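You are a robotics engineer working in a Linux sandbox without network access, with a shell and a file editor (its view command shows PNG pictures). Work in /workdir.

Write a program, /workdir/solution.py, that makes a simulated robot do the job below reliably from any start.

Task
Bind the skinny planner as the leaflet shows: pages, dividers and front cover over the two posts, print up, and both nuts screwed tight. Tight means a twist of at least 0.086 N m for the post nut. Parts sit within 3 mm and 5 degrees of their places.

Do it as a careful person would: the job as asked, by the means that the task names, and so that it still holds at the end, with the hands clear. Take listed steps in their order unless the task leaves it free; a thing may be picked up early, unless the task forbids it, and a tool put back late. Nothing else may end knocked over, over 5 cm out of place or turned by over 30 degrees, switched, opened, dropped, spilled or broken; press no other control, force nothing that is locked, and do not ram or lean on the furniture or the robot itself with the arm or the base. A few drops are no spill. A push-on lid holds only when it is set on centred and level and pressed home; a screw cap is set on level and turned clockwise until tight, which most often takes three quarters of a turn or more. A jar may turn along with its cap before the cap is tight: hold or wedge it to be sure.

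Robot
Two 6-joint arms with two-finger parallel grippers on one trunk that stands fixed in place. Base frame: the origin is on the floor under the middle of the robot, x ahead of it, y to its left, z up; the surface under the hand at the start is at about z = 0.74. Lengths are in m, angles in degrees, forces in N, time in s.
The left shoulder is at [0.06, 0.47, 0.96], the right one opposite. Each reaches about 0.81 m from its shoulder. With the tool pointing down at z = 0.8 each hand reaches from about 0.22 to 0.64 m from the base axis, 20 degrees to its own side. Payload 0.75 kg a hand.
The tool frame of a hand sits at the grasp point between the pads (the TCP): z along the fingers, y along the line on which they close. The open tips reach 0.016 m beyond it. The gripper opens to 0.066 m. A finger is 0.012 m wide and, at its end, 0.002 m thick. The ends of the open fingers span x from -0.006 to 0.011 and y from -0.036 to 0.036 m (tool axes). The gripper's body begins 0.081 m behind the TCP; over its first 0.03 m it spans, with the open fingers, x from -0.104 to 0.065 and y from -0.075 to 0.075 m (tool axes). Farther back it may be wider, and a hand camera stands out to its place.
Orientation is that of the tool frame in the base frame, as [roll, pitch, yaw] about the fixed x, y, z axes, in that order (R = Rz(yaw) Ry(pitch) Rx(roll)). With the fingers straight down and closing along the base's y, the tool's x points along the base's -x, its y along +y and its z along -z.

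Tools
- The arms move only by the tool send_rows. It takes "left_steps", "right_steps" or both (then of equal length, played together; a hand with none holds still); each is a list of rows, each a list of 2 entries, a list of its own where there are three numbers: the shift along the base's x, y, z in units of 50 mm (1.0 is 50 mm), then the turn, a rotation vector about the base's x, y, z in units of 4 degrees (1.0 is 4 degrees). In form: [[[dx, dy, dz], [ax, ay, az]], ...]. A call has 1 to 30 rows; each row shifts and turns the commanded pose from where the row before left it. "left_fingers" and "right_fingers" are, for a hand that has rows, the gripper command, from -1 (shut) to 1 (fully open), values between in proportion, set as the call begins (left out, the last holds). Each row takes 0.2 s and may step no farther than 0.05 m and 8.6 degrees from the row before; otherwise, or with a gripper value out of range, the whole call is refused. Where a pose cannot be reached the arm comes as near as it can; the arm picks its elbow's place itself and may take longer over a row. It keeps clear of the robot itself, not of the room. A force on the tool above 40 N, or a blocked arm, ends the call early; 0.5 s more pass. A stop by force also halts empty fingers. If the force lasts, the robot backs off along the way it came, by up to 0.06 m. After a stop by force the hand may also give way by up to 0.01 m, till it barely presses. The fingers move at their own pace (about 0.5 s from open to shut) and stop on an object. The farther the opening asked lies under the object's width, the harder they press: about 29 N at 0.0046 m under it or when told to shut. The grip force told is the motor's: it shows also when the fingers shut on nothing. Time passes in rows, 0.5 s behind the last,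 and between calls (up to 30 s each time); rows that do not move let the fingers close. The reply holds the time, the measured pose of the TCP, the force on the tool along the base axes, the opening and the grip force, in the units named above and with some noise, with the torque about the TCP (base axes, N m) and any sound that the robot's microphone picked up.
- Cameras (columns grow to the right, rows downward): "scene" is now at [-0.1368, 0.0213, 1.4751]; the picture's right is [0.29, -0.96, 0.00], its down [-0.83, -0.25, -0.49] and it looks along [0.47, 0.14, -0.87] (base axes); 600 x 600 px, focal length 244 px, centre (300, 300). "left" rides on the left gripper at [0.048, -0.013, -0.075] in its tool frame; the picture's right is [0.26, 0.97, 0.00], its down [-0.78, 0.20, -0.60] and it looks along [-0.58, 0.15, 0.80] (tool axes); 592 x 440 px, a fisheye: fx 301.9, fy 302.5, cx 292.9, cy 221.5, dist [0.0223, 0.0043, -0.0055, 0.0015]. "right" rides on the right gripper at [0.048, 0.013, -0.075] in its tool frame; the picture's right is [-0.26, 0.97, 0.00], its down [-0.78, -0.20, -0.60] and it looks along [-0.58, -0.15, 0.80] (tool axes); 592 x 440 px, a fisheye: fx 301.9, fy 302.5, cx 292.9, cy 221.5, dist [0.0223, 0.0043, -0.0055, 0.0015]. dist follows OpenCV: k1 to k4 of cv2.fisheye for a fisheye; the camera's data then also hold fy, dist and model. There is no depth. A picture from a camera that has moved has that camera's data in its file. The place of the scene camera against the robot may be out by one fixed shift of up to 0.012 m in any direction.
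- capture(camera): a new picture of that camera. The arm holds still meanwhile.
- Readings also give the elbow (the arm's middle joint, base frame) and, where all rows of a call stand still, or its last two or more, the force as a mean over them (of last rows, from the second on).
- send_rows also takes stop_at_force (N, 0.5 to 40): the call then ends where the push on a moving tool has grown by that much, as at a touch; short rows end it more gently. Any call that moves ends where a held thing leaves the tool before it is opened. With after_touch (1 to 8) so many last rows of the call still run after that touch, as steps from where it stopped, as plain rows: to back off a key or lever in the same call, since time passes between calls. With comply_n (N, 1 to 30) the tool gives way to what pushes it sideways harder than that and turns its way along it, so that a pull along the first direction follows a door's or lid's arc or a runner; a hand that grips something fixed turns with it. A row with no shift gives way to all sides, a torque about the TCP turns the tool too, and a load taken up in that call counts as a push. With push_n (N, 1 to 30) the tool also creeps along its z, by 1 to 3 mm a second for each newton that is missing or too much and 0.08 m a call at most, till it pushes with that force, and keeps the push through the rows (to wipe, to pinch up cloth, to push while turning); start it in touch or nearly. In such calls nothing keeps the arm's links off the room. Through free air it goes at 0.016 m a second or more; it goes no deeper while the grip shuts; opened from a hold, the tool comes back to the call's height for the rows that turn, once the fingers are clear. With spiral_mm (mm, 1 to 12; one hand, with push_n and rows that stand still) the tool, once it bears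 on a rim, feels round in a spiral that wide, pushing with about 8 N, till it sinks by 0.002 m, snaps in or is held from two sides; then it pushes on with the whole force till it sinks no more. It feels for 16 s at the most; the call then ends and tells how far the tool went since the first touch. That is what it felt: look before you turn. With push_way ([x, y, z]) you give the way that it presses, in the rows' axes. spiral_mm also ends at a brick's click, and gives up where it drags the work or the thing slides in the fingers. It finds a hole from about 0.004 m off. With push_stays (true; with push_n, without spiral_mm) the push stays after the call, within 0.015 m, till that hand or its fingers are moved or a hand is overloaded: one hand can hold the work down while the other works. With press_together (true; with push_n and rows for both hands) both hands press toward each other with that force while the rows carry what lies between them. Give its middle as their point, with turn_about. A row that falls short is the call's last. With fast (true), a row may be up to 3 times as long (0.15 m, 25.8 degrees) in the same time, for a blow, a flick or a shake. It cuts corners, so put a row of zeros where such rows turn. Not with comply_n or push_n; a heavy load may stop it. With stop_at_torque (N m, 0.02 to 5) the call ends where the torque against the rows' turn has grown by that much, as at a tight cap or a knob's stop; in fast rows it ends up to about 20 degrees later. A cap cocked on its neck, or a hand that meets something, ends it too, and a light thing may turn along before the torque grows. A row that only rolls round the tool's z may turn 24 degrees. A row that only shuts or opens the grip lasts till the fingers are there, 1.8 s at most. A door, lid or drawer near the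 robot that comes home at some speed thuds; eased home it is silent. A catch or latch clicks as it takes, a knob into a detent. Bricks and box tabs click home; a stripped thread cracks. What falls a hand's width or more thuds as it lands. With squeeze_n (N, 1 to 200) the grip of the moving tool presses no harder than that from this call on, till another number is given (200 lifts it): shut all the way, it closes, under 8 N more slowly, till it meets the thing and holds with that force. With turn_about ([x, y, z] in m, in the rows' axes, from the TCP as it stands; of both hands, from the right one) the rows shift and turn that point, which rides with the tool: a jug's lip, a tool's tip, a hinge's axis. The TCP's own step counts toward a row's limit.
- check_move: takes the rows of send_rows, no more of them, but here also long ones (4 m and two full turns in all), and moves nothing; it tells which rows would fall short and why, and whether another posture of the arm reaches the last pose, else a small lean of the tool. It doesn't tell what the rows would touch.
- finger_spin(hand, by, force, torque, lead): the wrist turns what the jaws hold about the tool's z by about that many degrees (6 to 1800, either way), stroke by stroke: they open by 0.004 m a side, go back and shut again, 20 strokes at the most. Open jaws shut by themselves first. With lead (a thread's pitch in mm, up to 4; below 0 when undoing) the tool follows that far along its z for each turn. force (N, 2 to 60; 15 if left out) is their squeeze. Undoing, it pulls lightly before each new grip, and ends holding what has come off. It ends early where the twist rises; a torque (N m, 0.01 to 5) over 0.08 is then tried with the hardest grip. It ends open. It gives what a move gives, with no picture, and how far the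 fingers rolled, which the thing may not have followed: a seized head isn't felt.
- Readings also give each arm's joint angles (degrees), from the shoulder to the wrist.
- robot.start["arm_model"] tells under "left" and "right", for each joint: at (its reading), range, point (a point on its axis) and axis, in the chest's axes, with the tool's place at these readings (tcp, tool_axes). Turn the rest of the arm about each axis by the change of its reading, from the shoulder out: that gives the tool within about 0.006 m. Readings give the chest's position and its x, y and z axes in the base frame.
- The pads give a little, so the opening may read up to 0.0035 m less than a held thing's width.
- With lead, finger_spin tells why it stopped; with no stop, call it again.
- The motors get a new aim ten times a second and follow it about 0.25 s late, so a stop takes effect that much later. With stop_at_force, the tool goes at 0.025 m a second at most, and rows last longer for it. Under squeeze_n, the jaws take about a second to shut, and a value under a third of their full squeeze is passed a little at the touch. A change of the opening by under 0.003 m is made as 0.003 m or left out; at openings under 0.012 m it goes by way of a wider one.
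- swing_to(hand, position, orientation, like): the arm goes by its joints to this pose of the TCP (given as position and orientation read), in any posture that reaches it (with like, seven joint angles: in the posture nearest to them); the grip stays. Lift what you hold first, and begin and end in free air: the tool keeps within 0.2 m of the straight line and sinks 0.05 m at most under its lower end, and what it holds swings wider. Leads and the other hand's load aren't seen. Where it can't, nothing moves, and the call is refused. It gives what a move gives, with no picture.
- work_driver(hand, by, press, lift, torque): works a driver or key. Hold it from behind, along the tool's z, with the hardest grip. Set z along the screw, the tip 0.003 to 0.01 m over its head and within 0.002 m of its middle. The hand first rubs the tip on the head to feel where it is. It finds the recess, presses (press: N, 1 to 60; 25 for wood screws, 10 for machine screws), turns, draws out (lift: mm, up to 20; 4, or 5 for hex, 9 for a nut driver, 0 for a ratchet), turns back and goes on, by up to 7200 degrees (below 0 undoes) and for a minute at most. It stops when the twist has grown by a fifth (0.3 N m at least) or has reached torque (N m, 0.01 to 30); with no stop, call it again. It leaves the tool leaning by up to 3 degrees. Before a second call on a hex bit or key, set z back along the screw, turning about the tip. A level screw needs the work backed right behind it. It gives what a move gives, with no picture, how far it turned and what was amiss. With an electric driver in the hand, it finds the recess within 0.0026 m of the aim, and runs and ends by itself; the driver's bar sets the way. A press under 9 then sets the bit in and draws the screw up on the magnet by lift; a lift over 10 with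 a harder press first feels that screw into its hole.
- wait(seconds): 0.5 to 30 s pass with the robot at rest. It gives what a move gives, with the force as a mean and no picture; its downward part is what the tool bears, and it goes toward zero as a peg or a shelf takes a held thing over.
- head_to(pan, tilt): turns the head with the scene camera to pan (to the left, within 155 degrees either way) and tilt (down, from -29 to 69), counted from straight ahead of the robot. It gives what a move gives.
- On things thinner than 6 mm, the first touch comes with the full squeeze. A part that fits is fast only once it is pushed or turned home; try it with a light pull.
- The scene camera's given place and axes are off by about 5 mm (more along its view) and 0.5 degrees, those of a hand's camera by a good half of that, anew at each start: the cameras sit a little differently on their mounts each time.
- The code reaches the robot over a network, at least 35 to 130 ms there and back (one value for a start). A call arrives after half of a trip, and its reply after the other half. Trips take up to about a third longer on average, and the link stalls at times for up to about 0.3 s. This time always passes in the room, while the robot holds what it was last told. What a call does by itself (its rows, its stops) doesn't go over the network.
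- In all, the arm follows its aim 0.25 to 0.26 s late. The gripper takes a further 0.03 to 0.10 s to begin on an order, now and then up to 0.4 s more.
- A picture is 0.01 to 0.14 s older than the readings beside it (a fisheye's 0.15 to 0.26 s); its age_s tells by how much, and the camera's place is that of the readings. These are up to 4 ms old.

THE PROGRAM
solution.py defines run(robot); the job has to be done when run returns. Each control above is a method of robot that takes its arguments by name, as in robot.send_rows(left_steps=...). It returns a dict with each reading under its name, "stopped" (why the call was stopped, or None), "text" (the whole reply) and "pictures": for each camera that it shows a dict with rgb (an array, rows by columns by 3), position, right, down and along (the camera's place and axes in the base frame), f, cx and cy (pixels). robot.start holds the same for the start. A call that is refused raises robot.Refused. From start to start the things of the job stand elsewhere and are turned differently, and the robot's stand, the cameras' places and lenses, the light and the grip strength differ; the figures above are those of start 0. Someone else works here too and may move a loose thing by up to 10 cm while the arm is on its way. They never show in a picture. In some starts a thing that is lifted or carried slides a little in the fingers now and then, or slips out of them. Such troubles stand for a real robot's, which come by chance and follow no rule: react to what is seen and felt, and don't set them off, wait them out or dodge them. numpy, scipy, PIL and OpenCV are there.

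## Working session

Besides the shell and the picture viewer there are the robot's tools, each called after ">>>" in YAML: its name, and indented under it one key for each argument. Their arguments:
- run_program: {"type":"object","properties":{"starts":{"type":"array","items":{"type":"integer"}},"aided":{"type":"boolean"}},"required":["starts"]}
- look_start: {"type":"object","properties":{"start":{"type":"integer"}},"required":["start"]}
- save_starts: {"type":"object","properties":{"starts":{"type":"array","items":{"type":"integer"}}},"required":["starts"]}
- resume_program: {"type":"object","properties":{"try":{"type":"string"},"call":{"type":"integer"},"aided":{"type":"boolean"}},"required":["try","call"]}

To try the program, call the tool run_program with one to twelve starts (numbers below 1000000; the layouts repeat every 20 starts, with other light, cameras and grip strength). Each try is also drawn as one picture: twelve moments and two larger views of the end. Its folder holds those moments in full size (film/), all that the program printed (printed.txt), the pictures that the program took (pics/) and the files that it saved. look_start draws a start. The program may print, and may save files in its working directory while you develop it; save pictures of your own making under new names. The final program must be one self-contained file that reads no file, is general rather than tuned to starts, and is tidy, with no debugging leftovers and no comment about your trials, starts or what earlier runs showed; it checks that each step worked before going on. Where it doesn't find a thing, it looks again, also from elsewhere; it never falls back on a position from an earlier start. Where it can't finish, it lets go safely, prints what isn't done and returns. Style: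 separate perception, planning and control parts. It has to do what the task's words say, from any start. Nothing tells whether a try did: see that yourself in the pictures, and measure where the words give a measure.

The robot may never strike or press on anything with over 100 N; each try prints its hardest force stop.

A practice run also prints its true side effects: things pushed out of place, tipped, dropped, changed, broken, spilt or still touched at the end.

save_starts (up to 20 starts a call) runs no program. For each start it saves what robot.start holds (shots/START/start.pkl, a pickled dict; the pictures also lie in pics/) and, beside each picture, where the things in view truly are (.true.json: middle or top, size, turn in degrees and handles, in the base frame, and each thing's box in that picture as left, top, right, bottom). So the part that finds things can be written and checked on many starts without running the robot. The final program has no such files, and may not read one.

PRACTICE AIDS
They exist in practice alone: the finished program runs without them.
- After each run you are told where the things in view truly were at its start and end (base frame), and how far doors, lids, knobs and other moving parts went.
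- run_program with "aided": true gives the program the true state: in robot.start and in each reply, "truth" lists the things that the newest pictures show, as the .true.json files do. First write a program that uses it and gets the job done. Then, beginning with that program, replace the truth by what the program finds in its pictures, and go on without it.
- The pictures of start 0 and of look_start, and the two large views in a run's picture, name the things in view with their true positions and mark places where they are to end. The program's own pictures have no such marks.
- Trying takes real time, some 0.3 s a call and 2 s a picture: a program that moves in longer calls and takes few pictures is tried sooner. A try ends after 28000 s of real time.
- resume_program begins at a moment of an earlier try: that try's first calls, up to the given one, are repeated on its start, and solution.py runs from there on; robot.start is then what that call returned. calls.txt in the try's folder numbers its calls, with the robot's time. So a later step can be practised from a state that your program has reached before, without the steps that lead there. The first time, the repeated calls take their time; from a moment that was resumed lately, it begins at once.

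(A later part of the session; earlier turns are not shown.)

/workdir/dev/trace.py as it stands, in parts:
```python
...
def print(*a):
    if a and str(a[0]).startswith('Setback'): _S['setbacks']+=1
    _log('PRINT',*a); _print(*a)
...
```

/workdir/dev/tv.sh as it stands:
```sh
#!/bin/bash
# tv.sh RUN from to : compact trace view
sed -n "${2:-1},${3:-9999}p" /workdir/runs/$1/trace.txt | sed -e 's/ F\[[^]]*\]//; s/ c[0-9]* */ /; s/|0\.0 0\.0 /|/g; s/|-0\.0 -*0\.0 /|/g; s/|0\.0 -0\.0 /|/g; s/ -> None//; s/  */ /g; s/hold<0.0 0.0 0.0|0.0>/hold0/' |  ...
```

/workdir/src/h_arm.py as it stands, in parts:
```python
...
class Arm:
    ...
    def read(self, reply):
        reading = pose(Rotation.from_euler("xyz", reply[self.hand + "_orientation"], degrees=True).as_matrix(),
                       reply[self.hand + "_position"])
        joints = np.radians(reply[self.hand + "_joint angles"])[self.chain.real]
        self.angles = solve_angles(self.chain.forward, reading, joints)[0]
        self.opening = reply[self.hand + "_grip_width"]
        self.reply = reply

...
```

```bash
cd /workdir && cat src/h_arm.py
```

```text
# ======================================================================================
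# Control: one arm
# ======================================================================================

class Setback(Exception):
    """A step didn't work out as planned."""


def take_picture(robot, camera, gains=1.0):
    return Picture(robot.capture(camera=camera)["pictures"][camera], gains)


class Arm:
    """Moves one hand to true poses and takes pictures with its camera.

    A joint trails its aim by its friction, so each aim leads the wanted angle by that much.
    """
    FRICTION = np.array([0.3, 0.8, 0.55, 0.3, 0.35, 0.45]) * DEG
    RUN_UP = np.array([1.5, 1.5, 1.5, 1.5, -1.5, 1.5]) * DEG
    STIFFNESS = np.array([200.0, 200, 200, 40, 40, 40])
    SHOULDER, WRIST = np.eye(6)[[1, 5]]

    def __init__(self, robot, hand):
        self.robot, self.hand = robot, hand
        start = robot.start
        chest = pose(nearest_rotation(np.array(start["chest axes"]).T), start["chest position"])
        self.chain = Chain(start["arm_model"][hand], chest)
        self.read(start)
        self.aim = solve_angles(self.chain.forward, pose(DOWN[:3, :3], start[hand + "_position"]), self.angles)[0]
        self.grip(FULL_OPENING)
        self.bias = self.aim - self.angles
        picture = take_picture(robot, hand)
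        self.gains = white_balance(picture)
        self.told_mount = inverse(self.chain.forward(self.angles)[0]) @ picture.pose
        self.model = ArmModel(self.chain, self.told_mount)
        self.mounts = []

    @property
    def tool(self):
        return self.model.tool(self.angles)

    def read(self, reply):
        reading = pose(Rotation.from_euler("xyz", reply[self.hand + "_orientation"], degrees=True).as_matrix(),
                       reply[self.hand + "_position"])
        joints = np.radians(reply[self.hand + "_joint angles"])[self.chain.real]
        self.angles = solve_angles(self.chain.forward, reading, joints)[0]
        self.opening = reply[self.hand + "_grip_width"]
        self.reply = reply

    def holds(self, part):
        return abs(self.opening - part.width + 1 * MM) < 3 * MM

    def look(self, learn_mount=False):
        """A picture taken at rest, with the camera's true pose and the fingers masked."""
        for _ in range(4):
            picture = take_picture(self.robot, self.hand, self.gains)
            reading = picture.pose @ inverse(self.told_mount)
            at_rest = is_near(reading, self.chain.forward(self.angles)[0], 0.35 * MM)
            self.angles = solve_angles(self.chain.forward, reading, self.angles)[0]
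            if at_rest:
                break
        mount = fit_mount(picture, reading, self.opening) if learn_mount else None
        if mount is not None:
            self.mounts.append(mount[:3, 3])
            self.model.mount = pose(self.told_mount[:3, :3], np.median(self.mounts, 0))
        picture.pose = self.model.camera(self.angles)
        hide_fingers(picture, self.model.camera_in_tool(), self.opening)
        return picture

    def rows(self, aims):
        poses = [self.chain.forward(aim)[0] for aim in [self.aim, *aims]]
        steps = [difference(to, start) for start, to in zip(poses, poses[1:])]
        rows = [[(step[:3] / (50 * MM)).tolist(), (step[3:] / (4 * DEG)).tolist()] for step in steps]
        return {self.hand + "_steps": rows}

    def short_steps(self, aims):
        """The aims, with more between them where a row would go too far. A mere roll may go farther."""
        steps = []
        for start, to in zip([self.aim, *aims], aims):
            if np.allclose(to[:5], start[:5], 0, 1e-7):
                rows = abs(to[5] - start[5]) / (23 * DEG)
            else:
                step = difference(self.chain.forward(to)[0], self.chain.forward(start)[0])
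                rows = max(np.linalg.norm(step[:3]) / (45 * MM), np.linalg.norm(step[3:]) / (7.5 * DEG))
            steps += list(np.linspace(start, to, int(rows) + 2)[1:])
        return steps

    def send(self, aims, **options):
        """Plays the joint aims, one to a row; tells whether they ran to their end."""
        aims = self.short_steps(aims)
        for first in range(0, len(aims), 30):
            batch = aims[first:first + 30]
            self.read(self.robot.send_rows(**self.rows(batch), **options))
            self.aim = batch[-1]
            if self.reply["stopped"] or "commanded pose is now" in self.reply["text"]:
                self.aim, self.bias = self.angles.copy(), np.zeros(6)
                return False
        return True

    def follow(self, path, rest=0, trust=1.0):
        """Takes the joints along a path. `trust` is how far the aim is then corrected by the readings."""
        lead = np.clip(self.aim - self.bias - self.angles, -self.FRICTION, self.FRICTION)
        aims = []
        for start, to in zip([self.angles, *path], path):
            lead = np.clip(lead + 4 * (to - start), -self.FRICTION, self.FRICTION)
            aims.append(to + lead + self.bias)
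        if not self.send(aims + aims[-1:] * rest):
            raise Setback(f"the {self.hand} arm fell short ({self.reply['stopped'] or 'out of reach'})")
        self.bias = self.bias + trust * (path[-1] - self.angles)

    def angles_for(self, goal):
        angles = self.model.reach(goal)
        if angles is None:
            raise Setback(f"the {self.hand} arm can't reach {np.round(goal[:3, 3], 3)}")
        return angles

    def move(self, *goals, pace=30 * MM, rest=0, trust=1.0):
        """Goes in straight lines through the goals, by at most `pace` a row."""
        path = [self.angles]
        for goal in goals:
            path += straight_path(self.model, path[-1], self.angles_for(goal), pace)
        self.follow(path[1:], rest, trust)

    def accepts(self, *goals):
        """Whether the robot would let the hand go through the goals."""
        path = [self.angles]
        for goal in goals:
            line = straight_path(self.model, path[-1], self.angles_for(goal), 50 * MM)
            path += line[::-(len(line) // (30 // len(goals)) + 1)][::-1]
        reply = self.robot.check_move(**self.rows([angles + self.bias for angles in path[1:]]))
        return "every row is in reach" in reply["text"]

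    def rise(self, rest=0):
        """Goes straight up to the height for travelling."""
        if lifted(self.tool)[2, 3] > self.tool[2, 3] + 8 * MM:
            above = solve_angles(self.model.forward, lifted(self.tool), self.angles)[0]
            self.follow(straight_path(self.model, self.angles, above, 10 * MM), rest)

    def travel(self, tool):
        """Goes to the pose above the given one and comes to rest there."""
        self.rise()
        self.move(lifted(tool), rest=3)

    def run_up(self, angles, trust):
        """Comes to the angles from above with all joints moving, which lands them most alike."""
        shares = (1, 1, 0.5, 0.25, 0.12, 0.05, 0)
        self.follow([angles - share * self.RUN_UP for share in shares], 3, trust)

    def settle(self, angles, is_there):
        """Runs up to the angles till the hand is there, or till it seems to rest on something."""
        bias = self.bias
        for trust in [0.6] + [0.4] * 11:
            self.run_up(angles, trust)
            if self.model.levers(angles) @ (self.bias - bias) < -6 * MM:
                self.bias = bias
                return
            if is_there():
                return

    def set_on(self, goal, points):
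        """Brings points of the load (in the tool frame) through where the goal has them, to 3 mm deeper.

        The last stretch is made by the shoulder alone, so that no other joint can slip.
        """
        angles = self.angles_for(goal)
        upward = self.SHOULDER / self.model.forward(angles)[1][2, 1]

        def height():
            return (self.tool - goal)[2, 3]

        def is_there():
            arrival = self.model.tool(self.angles - height() * upward)
            misses = np.linalg.norm((carry(arrival, points) - carry(goal, points))[:, :2], axis=1)
            return misses.max() < 0.5 * MM and height() > 2.7 * MM

        self.move(shift(z=22 * MM) @ goal)
        self.run_up(angles + 9 * MM * upward, 1.0)
        self.settle(angles + 5 * MM * upward, is_there)
        way = (height() + 3 * MM) * upward
        self.follow([self.angles - share * way for share in np.linspace(0.2, 1, 5)], 2, 0.0)

    def relax(self):
        """Takes the lead out of the aim, so that no joint is left on the verge of slipping."""
        self.send([self.angles + self.bias])

    def wiggle(self):
        """Rolls the wrist to and fro, so that a load that is pressed on a chamfer slips down it."""
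        self.send([self.aim + roll * DEG * self.WRIST for roll in (-20, -40, -40, -20, 0, 20, 30, 20, 0, 0, 0)])

    def roll(self, angle):
        self.send([self.aim + angle * self.WRIST] * 2)

    def twist(self, angle, step, torque):
        """Rolls the wrist clockwise, by `step` a row; tells whether the torque's growth has ended that."""
        angle = min(angle, self.aim[5] - self.chain.limits[5, 0] - 5 * DEG)
        count = int(np.ceil(angle / step))
        aims = [self.aim - self.WRIST * angle * min(row / count, 1) for row in range(1, count + 3)]
        is_stopped = not self.send(aims, stop_at_torque=torque)
        if is_stopped and "torque" not in str(self.reply["stopped"]):
            raise Setback(f"the {self.hand} wrist fell short ({self.reply['stopped'] or 'out of reach'})")
        return is_stopped

    def press(self, force):
        """Lets the soft joints press the tool down with a force, of which their friction takes a part."""
        give = force * self.chain.forward(self.angles)[1][2] / self.STIFFNESS
        self.send([self.angles + self.bias - give] * 3)

    def fingers(self, opening):
        return {self.hand + "_fingers": float(np.clip(2 * opening / FULL_OPENING - 1, -1, 1))}

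    def grip(self, opening, **options):
        self.send([self.aim] * 3, **self.fingers(opening), **options)
```

```bash
cd /workdir && for r in 022 023 024 025 026 027; do echo $r $(ls -d runs/${r}_* 2>/dev/null | wc -l) askew: $(cat runs/${r}_*/printed.txt 2>/dev/null | grep -c -i "Setback: .*askew"); done; dev/tv.sh 027_start568 88 101 230; echo; dev/tv.sh 027_start575 89 102 230; cat dev/x14.py
```

```text
022 12 askew: 3
023 12 askew: 0
024 6 askew: 0
025 6 askew: 0
026 12 askew: 0
027 10 askew: 5
 214.7 p52 = sight_sheet teal divider <260.3 75.6 758.7|0.0 -9.5 -3.4> -> fit 1.00 <272.1 76.4 761.9|-0.9 -9.5 -3.8> 
 214.7 p52 = choose_leg teal divider <272.1 76.4 761.9|-0.9 -9.5 -3.8> <353.7 264.6 778.0|17.4> [<339.0 -91.5 761.1|-3.5>] True -> leg 0.2 left hold0 <272.1 76.4 761.9|-0.9 -9.5 -3.8>-><353.7 264.6 778.0|17.4> last 
 216.8 p53 = sight_sheet teal divider <272.1 76.4 761.9|-0.9 -9.5 -3.8> -> fit 1.00 <272.3 76.3 761.5|-0.9 -9.5 -3.8> 
 226.6 p53 = pick teal divider leg 0.2 left hold0 <272.3 76.3 761.5|-0.9 -9.5 -3.8>-><353.7 264.6 778.0|17.4> last toolT<274.3 75.3 824.0|-0.8 -9.6 -3.5> w55.2 gripT<1.8 0.0 7.3|0.0> 
 226.6 p53 > thread_sheet 
 229.5 p54 TRUE tealtab(316,327,814|17,t1)
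 229.5 p55 = sight_held teal divider <313.5 330.0 815.8|-1.0 -0.9 17.2> -> fit 0.93 <313.2 329.7 816.4|-0.5 -0.6 17.2> 
 229.5 p55 = look_with_load -> . toolT<315.0 330.6 823.1|-1.0 -0.9 17.2> w55.2 gripT<2.1 0.3 6.7|-0.5 -0.3 0.0> 
 229.5 p55 = sight_stack note pages <353.7 264.6 748.0|17.4> -> fit 0.74 <353.4 264.8 748.1|17.5> (3s cpu)
 229.5 p55 = sight_posts <353.4 264.7 775.0|17.4> -> fit 1.00 <352.6 265.1 775.0|17.3> 
 267.0 p55 = set_on left T<354.4 266.1 782.7|-0.5 -0.3 17.3> err [-3.1 0.5 -4.8 0.4 0.7 0. ] 
 267.0 p56 TRUE backcove(343,262,757|18,t0) notepage(344,262,745|18,t0) tealtab(351,263,771|16,t15)
 267.0 p57 = sight_held teal divider <348.8 266.0 771.4|0.6 0.5 17.3> -> fit 0.95 <348.9 266.2 774.1|14.0 0.4 16.8> 
 267.0 p57 = look_with_load -> . toolT<350.8 266.8 778.1|0.2 0.2 17.3> w52.7 gripT<1.9 1.1 3.8|-13.8 -0.0 0.5> 

 209.5 p47 = sight_sheet teal divider <275.4 37.5 758.7|0.0 -9.5 -1.8> -> fit 1.00 <276.8 49.3 760.4|-0.3 -10.0 -1.0> 
 209.5 p47 = choose_leg teal divider <276.8 49.3 760.4|-0.3 -10.0 -1.0> <367.3 225.9 778.0|-4.0> [<357.8 -139.1 761.0|-2.0>] True -> leg 0.6 left hold<0.0 0.0 0.0|180.0> <276.8 49.3 760.4|-0.3 -10.0 -1.0>-><367.3 225.9 778.0|-4.0>
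 221.3 p48 = sight_sheet teal divider <276.8 49.3 760.4|-0.3 -10.0 -1.0> -> fit 1.00 <276.8 49.9 760.5|0.1 -10.5 -1.1> 
 231.5 p48 = pick teal divider leg 0.6 left hold<0.0 0.0 0.0|180.0> <276.8 49.9 760.5|0.1 -10.5 -1.1>-><367.3 225.9 778.0|-4.0> last toolT<276.6 48.9 824.5|-0.5 10.5 178.8> w55.2 gripT<0.1 0.0 7.8|180.0> 
 231.5 p48 > thread_sheet 
 233.7 p49 TRUE tealtab(391,146,808|-4,t1)
 233.7 p50 = sight_held teal divider <385.4 150.7 808.7|0.5 -0.0 -3.7> -> fit 0.92 <384.7 151.2 810.0|-0.3 0.5 -3.9> 
 233.7 p50 = look_with_load -> . toolT<385.5 150.6 816.5|-0.5 0.0 176.3> w55.2 gripT<0.8 -0.6 6.4|-0.7 0.5 -179.8> 
 233.7 p50 = sight_stack note pages <367.3 225.9 748.0|-4.0> -> fit 0.76 <367.3 227.0 748.0|-3.7> (3s cpu)
 233.7 p50 = sight_posts <367.3 227.0 775.0|-3.7> -> fit 1.00 <367.0 227.3 775.0|-3.4> 
 275.1 p50 = set_on left T<367.7 226.7 782.4|-0.7 0.5 176.7> err [-2.7 -1.4 -3.4 0.1 0.4 -0.1] 
 275.1 p51 TRUE backcove(362,223,757|-3,t0) notepage(362,222,745|-2,t0) tealtab(375,221,772|-3,t13)
 275.1 p51 = sight_held teal divider <364.3 225.8 772.4|0.3 0.5 -3.5> -> fit 0.98 <367.6 225.8 773.9|13.0 0.1 -3.3> 
 275.1 p51 = look_with_load -> . toolT<365.1 225.1 778.9|-1.0 -0.0 176.7> w53.0 gripT<-2.5 0.3 5.0|12.0 0.0 -179.9> 
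# experiments: second view first; first nut turned over by the program itself; pull test on a fast nut
_CAP_T=4200; _CAP_S=10
_X={'done':set()}
_vb=Binder.views_beside
Binder.views_beside=lambda b,t:_vb(b,t)[::-1]
_wrap(Binder,'pull_nut',True,_st)
_fn0=Binder.fit_nut
def _fit(b,post):
    R=np.random.default_rng(int(abs(b.robot.start['left_position'][0])*1e4)+int(b.robot.start['pictures']['scene']['rgb'][:50].sum()))
    flip=R.random()<.7
    if post==1 and flip: b.nuts_tight.add(1); return
    if post==0 and flip and post not in _X['done']: _X['done'].add(post); b.bench.nut_top=np.array([0,0,-1.]); _log('MODE flip')
    _fn0(b,post)
    if post not in _X['done']:
        _X['done'].add(post); _log('MODE pull fast'); b.face_nut(post,SNUG_UP); b.pull_nut(post); b.load=None; b.let_go(); b.arm.look()
Binder.fit_nut=_fit
```

```bash
cd /workdir && cat dev/calls.py; grep -c . runs/027_start568/calls.txt; grep -n "set_on" runs/027_start568/trace.txt | cut -c1-200; grep -n "set_on" runs/027_start575/trace.txt | cut -c1-200
```

```text
"""calls.py RUN from to : readings of calls"""
exec(open('/workdir/dev/load.py').read())
L=readlog(sys.argv[1])
for i in range(int(sys.argv[2]),int(sys.argv[3])+1):
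    n,k,r=L[i]
    if n!='send_rows' or isinstance(r,str): print(i,n,r if isinstance(r,str) else ''); continue
    h='left' if 'left_steps' in k else 'right'; st=np.array(k[h+'_steps'])
    print(i,'t%.1f'%r['time'],h[0],len(st),'cmd',np.round(st[:,0].sum(0)*50,1),'%.1f'%(st[:,1,2].sum()*4),'pos',np.round(np.array(r[h+'_position'])*1e3,1),r[h+'_orientation'],'F',r[h+'_wrist_force'],'w%.1f'%(r[h+'_grip_width']*1e3),r['stopped'] or '')
1598
68: 159.5 c109  p42      = set_on left T<351.5 264.1 783.0|0.1 0.1 18.2> -> None err [-2.2  0.8 -3.4  0.3  0.6  0.2] 
98: 267.0 c168  p55      = set_on left T<354.4 266.1 782.7|-0.5 -0.3 17.3> -> None err [-3.1  0.5 -4.8  0.4  0.7  0. ] 
126: 314.2 c201  p65      = set_on left T<348.1 268.4 782.3|0.2 -0.5 18.5> -> None err [-3.1  1.3 -3.5  0.2  0.5  0.1] 
145: 351.9 c228  p72      = set_on left T<344.6 267.4 783.0|0.2 -0.2 17.5> -> None err [-5.8  0.3 -6.3  0.5  1.2  0.4] 
168: 392.6 c257  p79      = set_on left T<337.2 269.1 784.0|-0.0 -0.2 17.9> -> None err [-2.3  1.2 -4.5  0.3  0.7  0.1] 
189: 454.3 c295  p86      = set_on left T<338.0 265.7 782.4|0.0 -0.0 18.2> -> None err [-2.5  0.3 -2.8  0.2  0.6  0.5] 
208: 493.6 c323  p94      = set_on left T<337.9 266.8 784.3|-0.1 -0.5 17.4> -> None err [-0.6  0.2 -4.   0.1  0.4  0.2] 
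229: 546.9 c358  p103     = set_on left T<336.6 265.8 782.7|0.2 0.0 18.4> -> None err [-1.3  1.  -3.2  0.1  0.4  0.1] 
293: 719.0 c457  p127     = set_on left T<299.4 271.9 790.3|-0.0 0.0 97.2> -> None err [-2.4  1.5 -3.4  0.2  0.5  0.3] 
69: 151.0 c101  p38      = set_on left T<362.4 226.8 790.5|-0.4 -3.5 -3.6> -> None err [-1.9  1.2 -2.2  0.2  0.4  0.3] 
99: 275.1 c162  p50      = set_on left T<367.7 226.7 782.4|-0.7 0.5 176.7> -> None err [-2.7 -1.4 -3.4  0.1  0.4 -0.1] 
122: 318.1 c189  p55      = set_on left T<362.2 227.6 782.9|0.3 0.8 178.6> -> None err [-2.4  0.7 -3.9  0.2  0.1  0.1] 
154: 403.4 c240  p64      = set_on left T<356.8 228.5 782.7|0.2 -0.2 -1.4> -> None err [-2.8  1.8 -2.8  0.2  0.5  0.1] 
175: 443.0 c266  p70      = set_on left T<359.1 228.0 779.0|0.3 0.0 -2.5> -> None err [-1.   1.1 -2.5  0.2  0.3 -0. ] 
194: 484.1 c290  p75      = set_on left T<358.9 228.1 784.1|0.1 -0.4 -1.5> -> None err [-1.2  1.  -2.4  0.2  0.3  0.3] 
213: 532.0 c316  p80      = set_on left T<354.3 228.1 782.9|0.3 -7.0 -1.8> -> None err [ 1.5 -1.4  2.2 -0.3 -0.5 -0.3] 
236: 612.6 c358  p88      = set_on left T<353.8 228.9 782.8|-0.1 -7.2 -1.9> -> None err [ 0.8 -1.  -1.4 -0.4 -0.1  0.1] 
259: 673.4 c391  p94      = set_on left T<347.9 229.4 784.9|0.0 -7.1 -5.5> -> None err [ 1.  -1.6  1.3 -0.3  0.  -0.2] 
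268: 693.5 c401  p96      = set_on left T<346.9 229.7 784.7|-1.5 -7.0 -2.1> -> None err [-2.   0.8 -2.5  0.4  0.4  0.1] 
359: 963.9 c548  p125     = set_on left T<317.5 251.3 791.5|0.0 0.0 91.0> -> None err [ 0.4 -0.1  0.  -0.2 -0.1  0.2] 
```

```bash
cd /workdir && python dev/calls.py 027_start568 150 168 | cut -c1-170; echo; python dev/calls.py 027_start575 143 162 | cut -c1-170; grep -n -A3 "def _seton\|set_on" dev/trace.py | head -20
```

```text
150 t224.8 l 3 cmd [0. 0. 0.] 0.0 pos [267.9  74.1 767.9] [-179.2, 7.9, 174.5] F [-3.9, 9.3, 3.3] w55.2 
151 t226.6 l 6 cmd [-0.3 -3.5 67.9] -0.6 pos [268.4  73.6 823.5] [-179.3, 7.7, 174.5] F [-1.2, 1.2, -6.5] w55.2 
152 t229.5 l 12 cmd [ 42.9 259.9 -14.4] 21.3 pos [312.6 325.4 823.5] [-178.3, -0.6, -164.5] F [6.9, -4.8, -2.8] w55.2 
153 capture 
154 capture 
155 t234.1 l 3 cmd [ 37.4 -68.1 -24.9] 0.2 pos [347.2 262.1 797.7] [-179.9, -2.0, -164.2] F [-6.2, 5.9, 1.4] w55.2 
156 t236.7 l 10 cmd [ 3.1  0.4 -9. ] -0.2 pos [356.6 259.2 792.3] [-177.6, 0.0, -164.2] F [3.4, -0.1, 2.7] w55.2 
157 t239.2 l 10 cmd [-3.2  0.9 -4.1] -0.2 pos [355.5 262.2 789.8] [-178.2, -0.4, -164.6] F [5.3, -0.5, 6.4] w55.2 
158 t241.8 l 10 cmd [-1.3 -1.2 -0.9] 0.1 pos [354.2 260.4 789.9] [-178.4, -0.6, -164.7] F [3.2, 0.6, 8.1] w55.2 
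159 t244.3 l 10 cmd [-0.3 -0.1 -0.7] 0.1 pos [355.2 260.4 789. ] [-178.2, -0.6, -164.4] F [-1.1, 3.6, 8.0] w55.2 
160 t247.0 l 10 cmd [-0.7 -0.1 -0.3] -0.0 pos [355.5 259.9 788.7] [-178.3, -0.6, -164.1] F [5.1, -0.6, 8.1] w55.2 
161 t249.6 l 10 cmd [-0.8  0.1 -0.2] -0.1 pos [353.1 261.2 788.6] [-178.4, -0.7, -164.5] F [2.5, 0.0, 9.7] w55.2 
162 t252.2 l 10 cmd [ 0.1 -0.4 -0.1] 0.0 pos [354.3 259.9 788.5] [-178.4, -0.6, -164.8] F [3.2, -0.2, 9.1] w55.2 
163 t254.7 l 10 cmd [-0.3  0.1 -0.1] 0.1 pos [353.8 259.9 788. ] [-178.3, -0.7, -164.5] F [5.7, -0.9, 8.9] w55.2 
164 t257.3 l 10 cmd [-0.1  0.1  0.1] 0.0 pos [351.3 258.5 788. ] [-178.3, -0.8, -164.3] F [-0.3, 2.5, 6.8] w55.2 
165 t259.9 l 10 cmd [0.9 0.6 0.1] -0.1 pos [352.2 259.4 787.9] [-178.5, -0.9, -164.4] F [5.7, -2.2, 7.1] w55.2 
166 t262.4 l 10 cmd [0.5 0.3 0.1] -0.0 pos [353.2 261.  788. ] [-178.5, -0.8, -164.2] F [3.2, 0.5, 5.2] w55.2 
167 t265.0 l 10 cmd [ 0.1 -0.4  0.1] -0.1 pos [353.1 260.  787.8] [-178.5, -0.7, -164.6] F [4.1, -0.7, 8.8] w55.2 
168 t267.0 l 7 cmd [-3.2  2.5 -7.8] -0.1 pos [348.3 262.  778.4] [-179.6, -1.8, -164.4] F [-1.2, 2.7, 3.8] w52.7 

143 t229.7 l 3 cmd [0. 0. 0.] 0.0 pos [273.1  44.7 765.4] [178.2, -9.7, 1.5] F [-2.6, 3.1, 3.6] w55.2 
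144 t231.5 l 6 cmd [ 1.  -4.6 72.2] -0.2 pos [272.9  43.9 823.4] [178.5, -9.4, 1.4] F [-0.8, -0.7, -6.1] w55.2 
145 t233.7 l 8 cmd [109.  104.4 -21.6] -2.8 pos [384.6 144.7 816. ] [178.4, 0.0, -1.2] F [-3.3, 4.5, 2.2] w55.2 
146 capture 
147 capture 
148 t238.6 l 3 cmd [-16.   78.4  -4.9] 0.3 pos [366.3 221.3 807.6] [178.8, -1.1, -0.9] F [6.0, -6.0, -2.9] w55.2 
149 t241.2 l 10 cmd [ -2.4  -4.1 -27.4] 1.2 pos [370.8 218.3 789.3] [178.0, -2.0, 0.1] F [-1.3, 2.5, 7.9] w55.2 
150 t243.8 l 10 cmd [-1.1  1.4 -2.2] -0.5 pos [372.1 219.5 788.6] [178.4, -1.4, -0.3] F [3.0, 0.2, 8.2] w55.2 
151 t246.4 l 10 cmd [-1.4  0.2 -0.8] -0.1 pos [368.4 219.7 788.3] [178.8, -1.3, -0.5] F [-3.0, 2.9, 8.0] w55.2 
152 t249.1 l 10 cmd [ 0.5  0.  -0.5] 0.0 pos [370.4 219.7 787.7] [178.5, -1.3, -0.6] F [0.8, 2.4, 8.3] w55.2 
153 t251.7 l 10 cmd [-0.3  0.  -0.2] 0.1 pos [372.  221.4 787.4] [178.7, -1.4, -0.3] F [3.5, 0.7, 10.1] w55.2 
154 t254.3 l 10 cmd [-0.9 -0.7 -0.1] -0.0 pos [368.3 219.5 786.9] [178.5, -1.2, -0.6] F [4.1, 0.3, 8.9] w55.2 
155 t256.9 l 10 cmd [0.6 0.1 0.1] 0.1 pos [370.2 219.3 786.4] [178.4, -1.4, -0.4] F [4.7, -0.9, 8.9] w55.2 
156 t259.6 l 10 cmd [-0.2  0.2  0.3] 0.0 pos [369.6 220.8 786.3] [178.8, -1.1, -0.3] F [4.3, -1.2, 8.3] w55.2 
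157 t262.2 l 10 cmd [ 0.1 -0.4  0.4] -0.0 pos [370.1 220.2 786.1] [178.8, -1.4, -0.2] F [2.0, 0.7, 7.1] w55.2 
158 t264.8 l 10 cmd [-0.1 -0.2  0.4] -0.1 pos [370.5 218.6 786.7] [178.3, -1.3, -0.6] F [2.0, 1.8, 7.4] w55.2 
159 t267.4 l 10 cmd [-0.3  0.4  0.2] 0.1 pos [368.7 220.  785.9] [178.6, -1.2, -0.4] F [-1.9, 3.4, 5.3] w55.2 
160 t270.0 l 10 cmd [ 0.4 -0.1  0.5] -0.0 pos [368.6 220.2 785.7] [178.8, -1.1, -0.2] F [1.9, 0.9, 7.6] w55.2 
161 t272.6 l 10 cmd [ 0.5 -0.2  0.6] -0.1 pos [368.5 218.7 785.6] [178.6, -1.1, -0.6] F [2.5, 0.9, 8.1] w55.2 
162 t275.1 l 7 cmd [-2.6  2.1 -7.5] -0.1 pos [365.3 219.7 778.7] [179.1, -0.3, -0.5] F [0.8, 0.6, 4.5] w53.0 
70:_wrap(Arm,'set_on',False,lambda A,goal,p:'err %s'%(difference(A.tool,goal)*[1e3,1e3,1e3,57,57,57]))
71-_print=print
72-def print(*a):
73-    if a and str(a[0]).startswith('Setback'): _S['setbacks']+=1
```

```bash
cd /workdir && cat dev/load.py | head -30; cat > dev/t_runups.py <<'E'
"""t_runups.py PREFIX... : run-ups per set_on"""
import sys,glob,re
for pre in sys.argv[1:]:
    for d in sorted(glob.glob('/workdir/runs/%s_*'%pre)):
        try: L=open(d+'/trace.txt').read().split('\n')
        except: continue
        out=[];pc=0
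        for i,l in enumerate(L):
            m=re.match(r'\s*[\d.]+ c(\d+)',l)
            if not m: continue
            c=int(m.group(1))
            if '= set_on' in l:
                nxt=' '.join(L[i+1:i+9])
                out.append('%d%s'%(c-pc-3,'!' if 'askew' in nxt else ''))
            pc=c
        print(d[-12:],' '.join(out))
E
python dev/t_runups.py 022 023 024 025 026 027
```

```text
import json,glob,pickle,sys,os
for _f in sorted(glob.glob('/workdir/src/*.py')): exec(compile(open(_f).read(),_f,'exec'))
from scipy.optimize import least_squares
np.set_printoptions(precision=2,suppress=True,linewidth=200)
def load(p):
    d=json.load(open(p.replace('.png','.json'))); d['rgb']=cv2.imread(p)[:,:,::-1].copy(); return Picture(d)
def toolT(r,h): return pose(Rotation.from_euler('xyz',r[h+'_orientation'],degrees=True).as_matrix(),r[h+'_position'])
def show(T): return '%s %s'%(np.round(T[:3,3]*1e3,1),np.round(Rotation.from_matrix(T[:3,:3]).as_euler('xyz',degrees=True),2))
def overlay(pic,T,M,im=None,k=2,col=(255,0,0)):
    if im is None: im=cv2.resize(pic.image.clip(0,255).astype(np.uint8),None,fx=k,fy=k,interpolation=cv2.INTER_CUBIC)
    for u in pic.project(carry(T,edge_points(M,T))): cv2.circle(im,tuple(np.round((u+.5)*k-.5).astype(int)),0,col,2)
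    return im
def tile(ims,cols,out='/workdir/m.png'):
    h=max(i.shape[0] for i in ims); w=max(i.shape[1] for i in ims)
    W=np.zeros((h*((len(ims)+cols-1)//cols),w*cols,3),np.uint8)
    for k,i in enumerate(ims): W[(k//cols)*h:(k//cols)*h+i.shape[0],(k%cols)*w:(k%cols)*w+i.shape[1]]=i.clip(0,255)
    cv2.imwrite(out,W[:,:,::-1])
def rect(pic,T,xr,yr,res,z=0):
    X,Y=np.meshgrid(np.arange(xr[0],xr[1],res),np.arange(yr[1],yr[0],-res))
    return pic.sample(pic.project(carry(T,np.stack([X,Y,np.full_like(X,z)],-1)))).clip(0,255).astype(np.uint8)
def readlog(run):
    out=[]
    with open(f'/workdir/runs/{run}/log.pkl','rb') as f:
        while True:
            try: out.append(pickle.load(f))
            except EOFError: return out
NAMES={'back cover':'back cover','note pages':'note page block','teal divider':'teal tab divider','week pages':'week page block','orange divider':'orange tab divider','month pages':'month page block','front cover':'striped front cover'}
def truth(s,cam='scene'): return json.load(open(f'/workdir/shots/{s}/pics/000_{cam}.true.json'))['things']
def start(s): return pickle.load(open(f'/workdir/shots/{s}/start.pkl','rb'))
def true_place(T,part):
022_start200 1 12 12! 6 12! 1 2 8 6 12
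022_start202 7 12 3 12 4 12 10 10
022_start203 1 2 1 1 12 12 1 4 1
022_start205 10 12 1 3 1 12 8 5
022_start210 1 2 3 1 3 2 1 2
022_start214 1 3 5 6 3! 1 7 1 12 7 1 12
022_start217 2 6 2 6 2 2 3 1
022_start219 1 1 3 1 3 3 3
022_start301 1 5 9 12 5 2 1 4 1 2 10 3 6 2 4
022_start318 2 4 12 3 1 2 5 8 4
s/022_start7 6 3 4 2 1 1 1 4 2 1
s/022_start9 2 12 4 9 4 4 1 10 6
023_start200 1 9 8 4 12 6 6 12
023_start210 1 1 2 1 2 2 2
023_start214 1 1 4 3 1 1 5 2 2 1 1 4
023_start219 1 1 4 6 11 1 2 6
023_start401 8 1
023_start404 4 11 3 2 6 3 4 1 4
023_start406 5 12 12 10 3 7 1 1 2
023_start408 4 7 11 3 5 9 4 2
023_start411 12 1 1 7 6 9 5 3
023_start412 6 3 10 12 1 2 2 3
023_start413 4 1 8 1 2 7 6 6 1
023_start417 5 6 12 12 11 4 6 7
024_start501 2 2 1
024_start502 12
024_start505 
024_start507 
024_start509 4 7 3 9
024_start515 
025_start521 
025_start522 3 12 2 5 3
025_start525 1 3 6 6
025_start527 1 6 4 12 2
025_start529 
025_start535 12 12 4 2 3
026_start540 2 3 3 3 10 1 7 1 1 1 6 12 6 7
026_start541 4 3 1 4 1 3 2 3 1
026_start542 12 9 4 12 4 2 9 2 3 3 1 7 2 12 11 2 4 12 4 3 4 3 12 12 11 4 2 4 4
026_start543 1 2 2 8 4 8 5 2 1 2 1
026_start545 3 1 3 1 4 2 10 7
026_start547 3 5 4 12 1 3 4 6
026_start549 5 3 1 3 1 4 5 7 4
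026_start550 5 4 4 12 1 5 2 2 1 1
026_start553 1 1 4 6 4 4 6 1
026_start555 7 8 4 7 3 3 4 4
026_start556 1 12 1 1 1 4 3 2 10 6
026_start558 
027_start541 4 4 2 1 1 2
027_start542 12 12 6 12 6 12 5 12 1 6
027_start550 1 3 10 11 3 4 1 6
027_start556 6 3 6 6 1 1 1 2
027_start561 2 3 1 4 9 5 1
027_start564 5 4 1 7 4 5 4 12
027_start568 8 11! 2 4! 2 12 4 6 1
027_start572 3 3 1 1 1 1 7 11 12 12 12 2 12
027_start575 4 12! 2 11 2 3 2! 6! 4 3 1
027_start579 1 3 4 1 6 2 3 1
```

```bash
cd /workdir && diff <(cat old/src_026/*) <(cat src/*) | head -220
```

```text
230a231
> FRONT_COVER = printed_cover("front cover", [box(*stripe, -26.25, 12.15) for stripe in STRIPES], WHITE)
237c238
<     printed_cover("front cover", [box(*stripe, -26.25, 12.15) for stripe in STRIPES], WHITE),
---
>     FRONT_COVER,
290c291
<     return tilt_of(place) > 70 * DEG
---
>     return tilt_of(place) > 60 * DEG
1020a1022
>         self.nut_top = np.array([0, 0, 1.0])
1045a1048,1055
>     def is_reversed(self, part, place):
>         """Whether the part is a nut, whose ends look alike, and is known to be the other way round than its pose."""
>         return part is NUT and self.nut_top @ place[:3, 2] < -0.3
> 
>     def note_relay(self, part, leg):
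>         if part is NUT:
>             self.nut_top = leg.end[:3, 2] * (-1 if self.is_reversed(part, leg.start) else 1)
> 
1170c1180
<     return (8 if part in (NUT, LEAFLET_ORDER[-1]) else 10) * MM
---
>     return (8 if part in (NUT, FRONT_COVER) else 10) * MM
1244,1245c1254,1255
<                 shallowness = (full_depth(part) - depth) / (2 * MM)
<                 legs.append(Leg(cost + effort + end_effort + shallowness, arm, hold, start, end))
---
>                 drawbacks = (full_depth(part) - depth) / (2 * MM) + 2 * RELAY_COST * bench.is_reversed(part, start)
>                 legs.append(Leg(cost + effort + end_effort + drawbacks, arm, hold, start, end))
1253c1263,1264
<     A nut that lies on its side is taken at a slant and let go so nearly upright that it tips onto its end.
---
>     A nut that doesn't stand on its underside is taken at one slant and let go at another, from which
>     it tips over: from its top onto its side, and from its side onto its end.
1258c1269,1270
<     legs = last_legs(place, 4)
---
>     must_tip = part is NUT and is_on_side(place) or bench.is_reversed(part, place)
>     legs = [] if must_tip else last_legs(place, 4)
1263,1265c1275,1278
<         if is_on_side(place):
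<             ends = [end @ shift(z=3 * MM) @ tipped(0, lean * DEG) for end, lean in product(ends, (-30, 30))]
<             leans, avoided = (-60 * DEG, 60 * DEG), []
---
>         if must_tip:
>             lean, slant, rise = (60, 30, 3) if is_on_side(place) else (30, 66, 1.5)
>             ends = [end @ shift(z=rise * MM) @ tipped(0, way * DEG) for end, way in product(ends, (-slant, slant))]
>             leans, avoided = (-lean * DEG, lean * DEG), []
1697d1709
<     PLANNER_VIEWS = [shift(-25 * MM, -85 * MM), shift(-10 * MM, 70 * MM)]
1779c1791
<         if part is NUT or (depth < 4 * MM and not touches):
---
>         if part is NUT or (part is FRONT_COVER or depth < 4 * MM) and not touches:
1861a1874
>             self.bench.note_relay(part, leg)
1948a1962,1967
>     def views_beside(self, tool):
>         """Poses to either side of the tool's, from which the camera sees past a held sheet to the planner."""
>         model = self.arm.model
>         views = [tool @ shift(*aside * MM * model.mount[:2, 0]) for aside in (-88, 78)]
>         return [view for view in views if strain(model, view) < np.inf] or [tool]
> 
1954,1955c1973
<             tool = at_height(bench.planner, POST_TOP_Z + load.part.thickness) @ load.grip
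<             views = [tool @ view for view in self.PLANNER_VIEWS if strain(arm.model, tool @ view) < np.inf] or [tool]
---
>             views = self.views_beside(at_height(bench.planner, POST_TOP_Z + load.part.thickness) @ load.grip)
2012,2013c2030,2034
<         """Sets the held nut on a post, down to the start of the thread."""
<         arm, load, bench = self.arm, self.load, self.bench
---
>         """Sets the held nut on a post, down to the start of the thread.
> 
>         A height at which it has once rested on the post's end won't do later, however the grip then measures.
>         """
>         arm, load, bench, deep_enough = self.arm, self.load, self.bench, np.inf
2025c2046,2047
<             if (arm.tool - goal)[2, 3] > -1 * MM:
---
>             deep_enough = min(deep_enough, goal[2, 3] - 0.2 * MM)
>             if arm.tool[2, 3] > deep_enough - 0.8 * MM:
2027c2049
<             if (arm.tool - goal)[2, 3] < -0.2 * MM:
---
>             if arm.tool[2, 3] < deep_enough:
2127a2150,2162
>     def pull_nut(self, post):
>         """Tries a nut with a short pull. It comes off if it's upside down, which keeps it from catching the thread."""
>         arm, bench = self.arm, self.bench
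>         arm.grip(0, squeeze_n=self.FULL_SQUEEZE)
>         seated = arm.tool
>         arm.move(shift(z=15 * MM) @ seated, pace=3 * MM, rest=2, trust=0.0)
>         fit = sight_round_post(arm.look(), bench.top, bench.planner, POSTS[post])
>         if fit.support > 0.7 and is_near(fit.place, bench.planner, 2.5 * MM):
>             self.load, bench.nut_top = Load(NUT, STROKE_GRIP, self.nut_place(post)), -bench.planner[:3, 2]
>             del bench.thread_left[post]
>         else:
>             arm.move(seated, pace=3 * MM, rest=1, trust=0.0)
> 
2134a2170
>         utmost = min(left[post], 0) - 780 * DEG
2137c2173,2176
<             if left[post] < -900 * DEG or press > 32:
---
>             if press > 32:
>                 raise Setback("the planner turns along with the nut")
>             if left[post] < utmost:
>                 self.pull_nut(post)
```

```bash
cd /workdir && for s in 575 579; do echo == $s; grep -n -B5 -A12 "left the tool" runs/027_start$s/trace.txt | grep -v "^.*! " | sed -e 's/ F\[[^]]*\]//; s/  */ /g' | cut -c1-200 | head -24; done
```

```text
== 575
129- 324.9 c195 p57 = sight_posts <359.2 229.0 775.7|0.0 0.0 -1.9> -> fit 0.74 <358.1 228.6 775.7|-0.0 -0.0 -1.8> 
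130- 324.9 c195 p57 = note_if_bound teal divider <359.2 229.0 751.7|-0.4 -0.3 -1.9> -> True 
131- 324.9 c195 p57 > bind_sheet week pages
132- 324.9 c196 p57 = choose_leg week pages <352.6 425.6 763.0|0.0 0.0 1.4> <359.2 229.0 780.0|0.0 0.0 -1.9> [] False -> leg 0.1 left hold<0.0 0.0 0.0|0.0 0.0 0.0> <352.6 425.6 763.0|0.0 0.0 1.4>-><35
133- 334.0 c200 p59 = sight_sheet week pages <352.6 425.6 763.0|0.0 0.0 1.4> -> fit 0.99 <352.3 424.8 763.9|-0.2 0.2 1.3> 
134: 344.2 c206 p59 NOTE send_rows stopped in row 5 (left hand): the held thing left the tool; the commanded pose is now the measured one
137: 344.2 c206 p59 PRINT Setback: the left arm fell short (stopped in row 5 (left hand): the held thing left the tool; the commanded pose is now the measured one).
138- 347.1 c208 p59 > bind_sheet week pages
139- 347.1 c208 p59 > overview <354.5 426.9 763.0|0.0 0.0 0.5>
140- 350.1 c211 p60 TRUE weekpage(359,423,760|2,t0)
141- 350.1 c211 p60 = overview -> . 
142- 350.1 c211 p60 = spot_tray [<335.3 511.3 750.0|0.0 0.0 1.4>, <335.3 511.3 750.0|0.0 0.0 -3.6>, <335.3 511.3 750.0|0.0 0.0 6.4>, <335.3 511.3 750.0|0.0 0.0 -8.6>, <335.3 511.3 750.0|0.0 0.0 11.4>]
143- 350.1 c211 p60 = spot_sheets week pages 0.763 [0.1545, 0.5545, 0.2269, 0.6269] 0.55 True -> [<356.5 426.8 763.0|0.0 0.0 2.2>, <401.6 428.5 763.0|0.0 0.0 -177.9>] 
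144- 354.5 c214 p61 = sight_sheet week pages <356.5 426.8 763.0|0.0 0.0 2.2> -> fit 0.98 <355.6 426.7 763.5|-0.1 0.1 2.1> 
145- 354.5 c215 p61 = choose_leg week pages <355.5 426.7 763.3|0.0 0.0 2.1> <359.2 229.0 780.0|0.0 0.0 -1.9> [] False -> leg 0.1 left hold<0.0 0.0 0.0|0.0 0.0 0.0> <355.5 426.7 763.3|0.0 0.0 2.1>-><35
146- 356.3 c217 p62 = sight_sheet week pages <355.5 426.7 763.3|0.0 0.0 2.1> -> fit 1.00 <355.1 426.4 763.2|-0.1 0.2 2.1> 
147- 365.9 c223 p62 = pick week pages leg 0.1 left hold<0.0 0.0 0.0|0.0 0.0 0.0> <355.1 426.4 763.1|0.0 0.0 2.0>-><359.2 229.0 780.0|0.0 0.0 -1.9> last -> None toolT<357.9 426.0 819.7|-0.0 -0.2 2.3> w
148- 365.9 c223 p62 > thread_sheet 
149- 368.1 c225 p63 TRUE weekpage(343,301,806|-2,t0)
== 579
93- 231.9 c133 p41 TRUE tealtab(431,132,807|66,t1)
94- 231.9 c133 p41 = sight_held teal divider <424.6 128.5 809.1|-0.5 0.4 67.8> -> fit 0.93 <424.9 129.2 809.4|-1.1 -0.2 66.4> 
95- 231.9 c133 p41 = look_with_load -> . toolT<423.5 125.8 817.7|0.5 -0.4 -112.2> w55.4 gripT<-3.6 -0.2 8.3|-0.6 -0.5 -178.6> 
96- 231.9 c133 p41 = sight_stack note pages <346.5 138.4 748.0|0.0 0.0 67.5> -> fit 0.95 <345.7 138.3 747.7|-0.1 0.1 67.4> 
97- 231.9 c133 p41 = sight_posts <345.8 138.3 775.0|0.0 0.0 67.4> -> fit 1.00 <346.5 137.3 775.0|-0.0 0.0 67.3> 
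98: 246.9 c139 p41 NOTE send_rows stopped in row 5 (left hand): the held thing left the tool; the commanded pose is now the measured one
102: 246.9 c139 p41 PRINT Setback: the left arm fell short (stopped in row 5 (left hand): the held thing left the tool; the commanded pose is now the measured one).
103- 250.9 c142 p41 > bind_sheet teal divider
104- 250.9 c142 p41 > overview <349.5 137.2 778.0|0.0 0.0 67.1>
105- 255.9 c145 p42 TRUE tealtab(377,140,749|67,t0)
106- 255.9 c145 p42 = overview -> . 
107- 255.9 c145 p42 = spot_sheets teal divider 0.761 [0.1495, 0.5495, -0.06283, 0.3372] 0.55 True -> [<366.2 136.6 761.0|0.0 0.0 67.0>] 
108- 260.4 c148 p43 = sight_sheet teal divider <366.2 136.6 761.0|0.0 0.0 67.0> -> fit 0.96 <370.4 137.1 751.8|-0.1 0.3 67.2> 
109- 260.4 c149 p43 = choose_leg teal divider <370.4 137.1 751.8|-0.1 0.3 67.2> <345.8 138.3 778.0|0.0 0.0 67.4> [] False -> leg 3.6 left hold<0.0 0.0 0.0|0.0 0.0 180.0> <370.4 137.1 751.8|-0.1 0.3 67
110- 288.6 c151 p44 = sight_sheet teal divider <370.4 137.1 751.8|-0.1 0.3 67.2> -> fit 0.99 <370.5 136.9 751.8|0.3 0.3 67.1> 
111- 288.6 c151 p44 = sight_posts <370.5 136.9 775.8|0.0 0.0 67.1> -> fit 0.08 <370.9 137.4 775.8|0.0 0.0 67.0> 
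112- 298.8 c157 p44 = pick teal divider leg 3.6 left hold<0.0 0.0 0.0|0.0 0.0 180.0> <370.5 136.9 751.8|0.3 0.3 67.1>-><345.8 138.3 778.0|0.0 0.0 67.4> last -> None toolT<371.2 138.4 817.9|-0.8 0.2 -1
113- 298.8 c157 p44 > thread_sheet 
114- 300.4 c159 p45 TRUE tealtab(430,134,798|67,t0)
```

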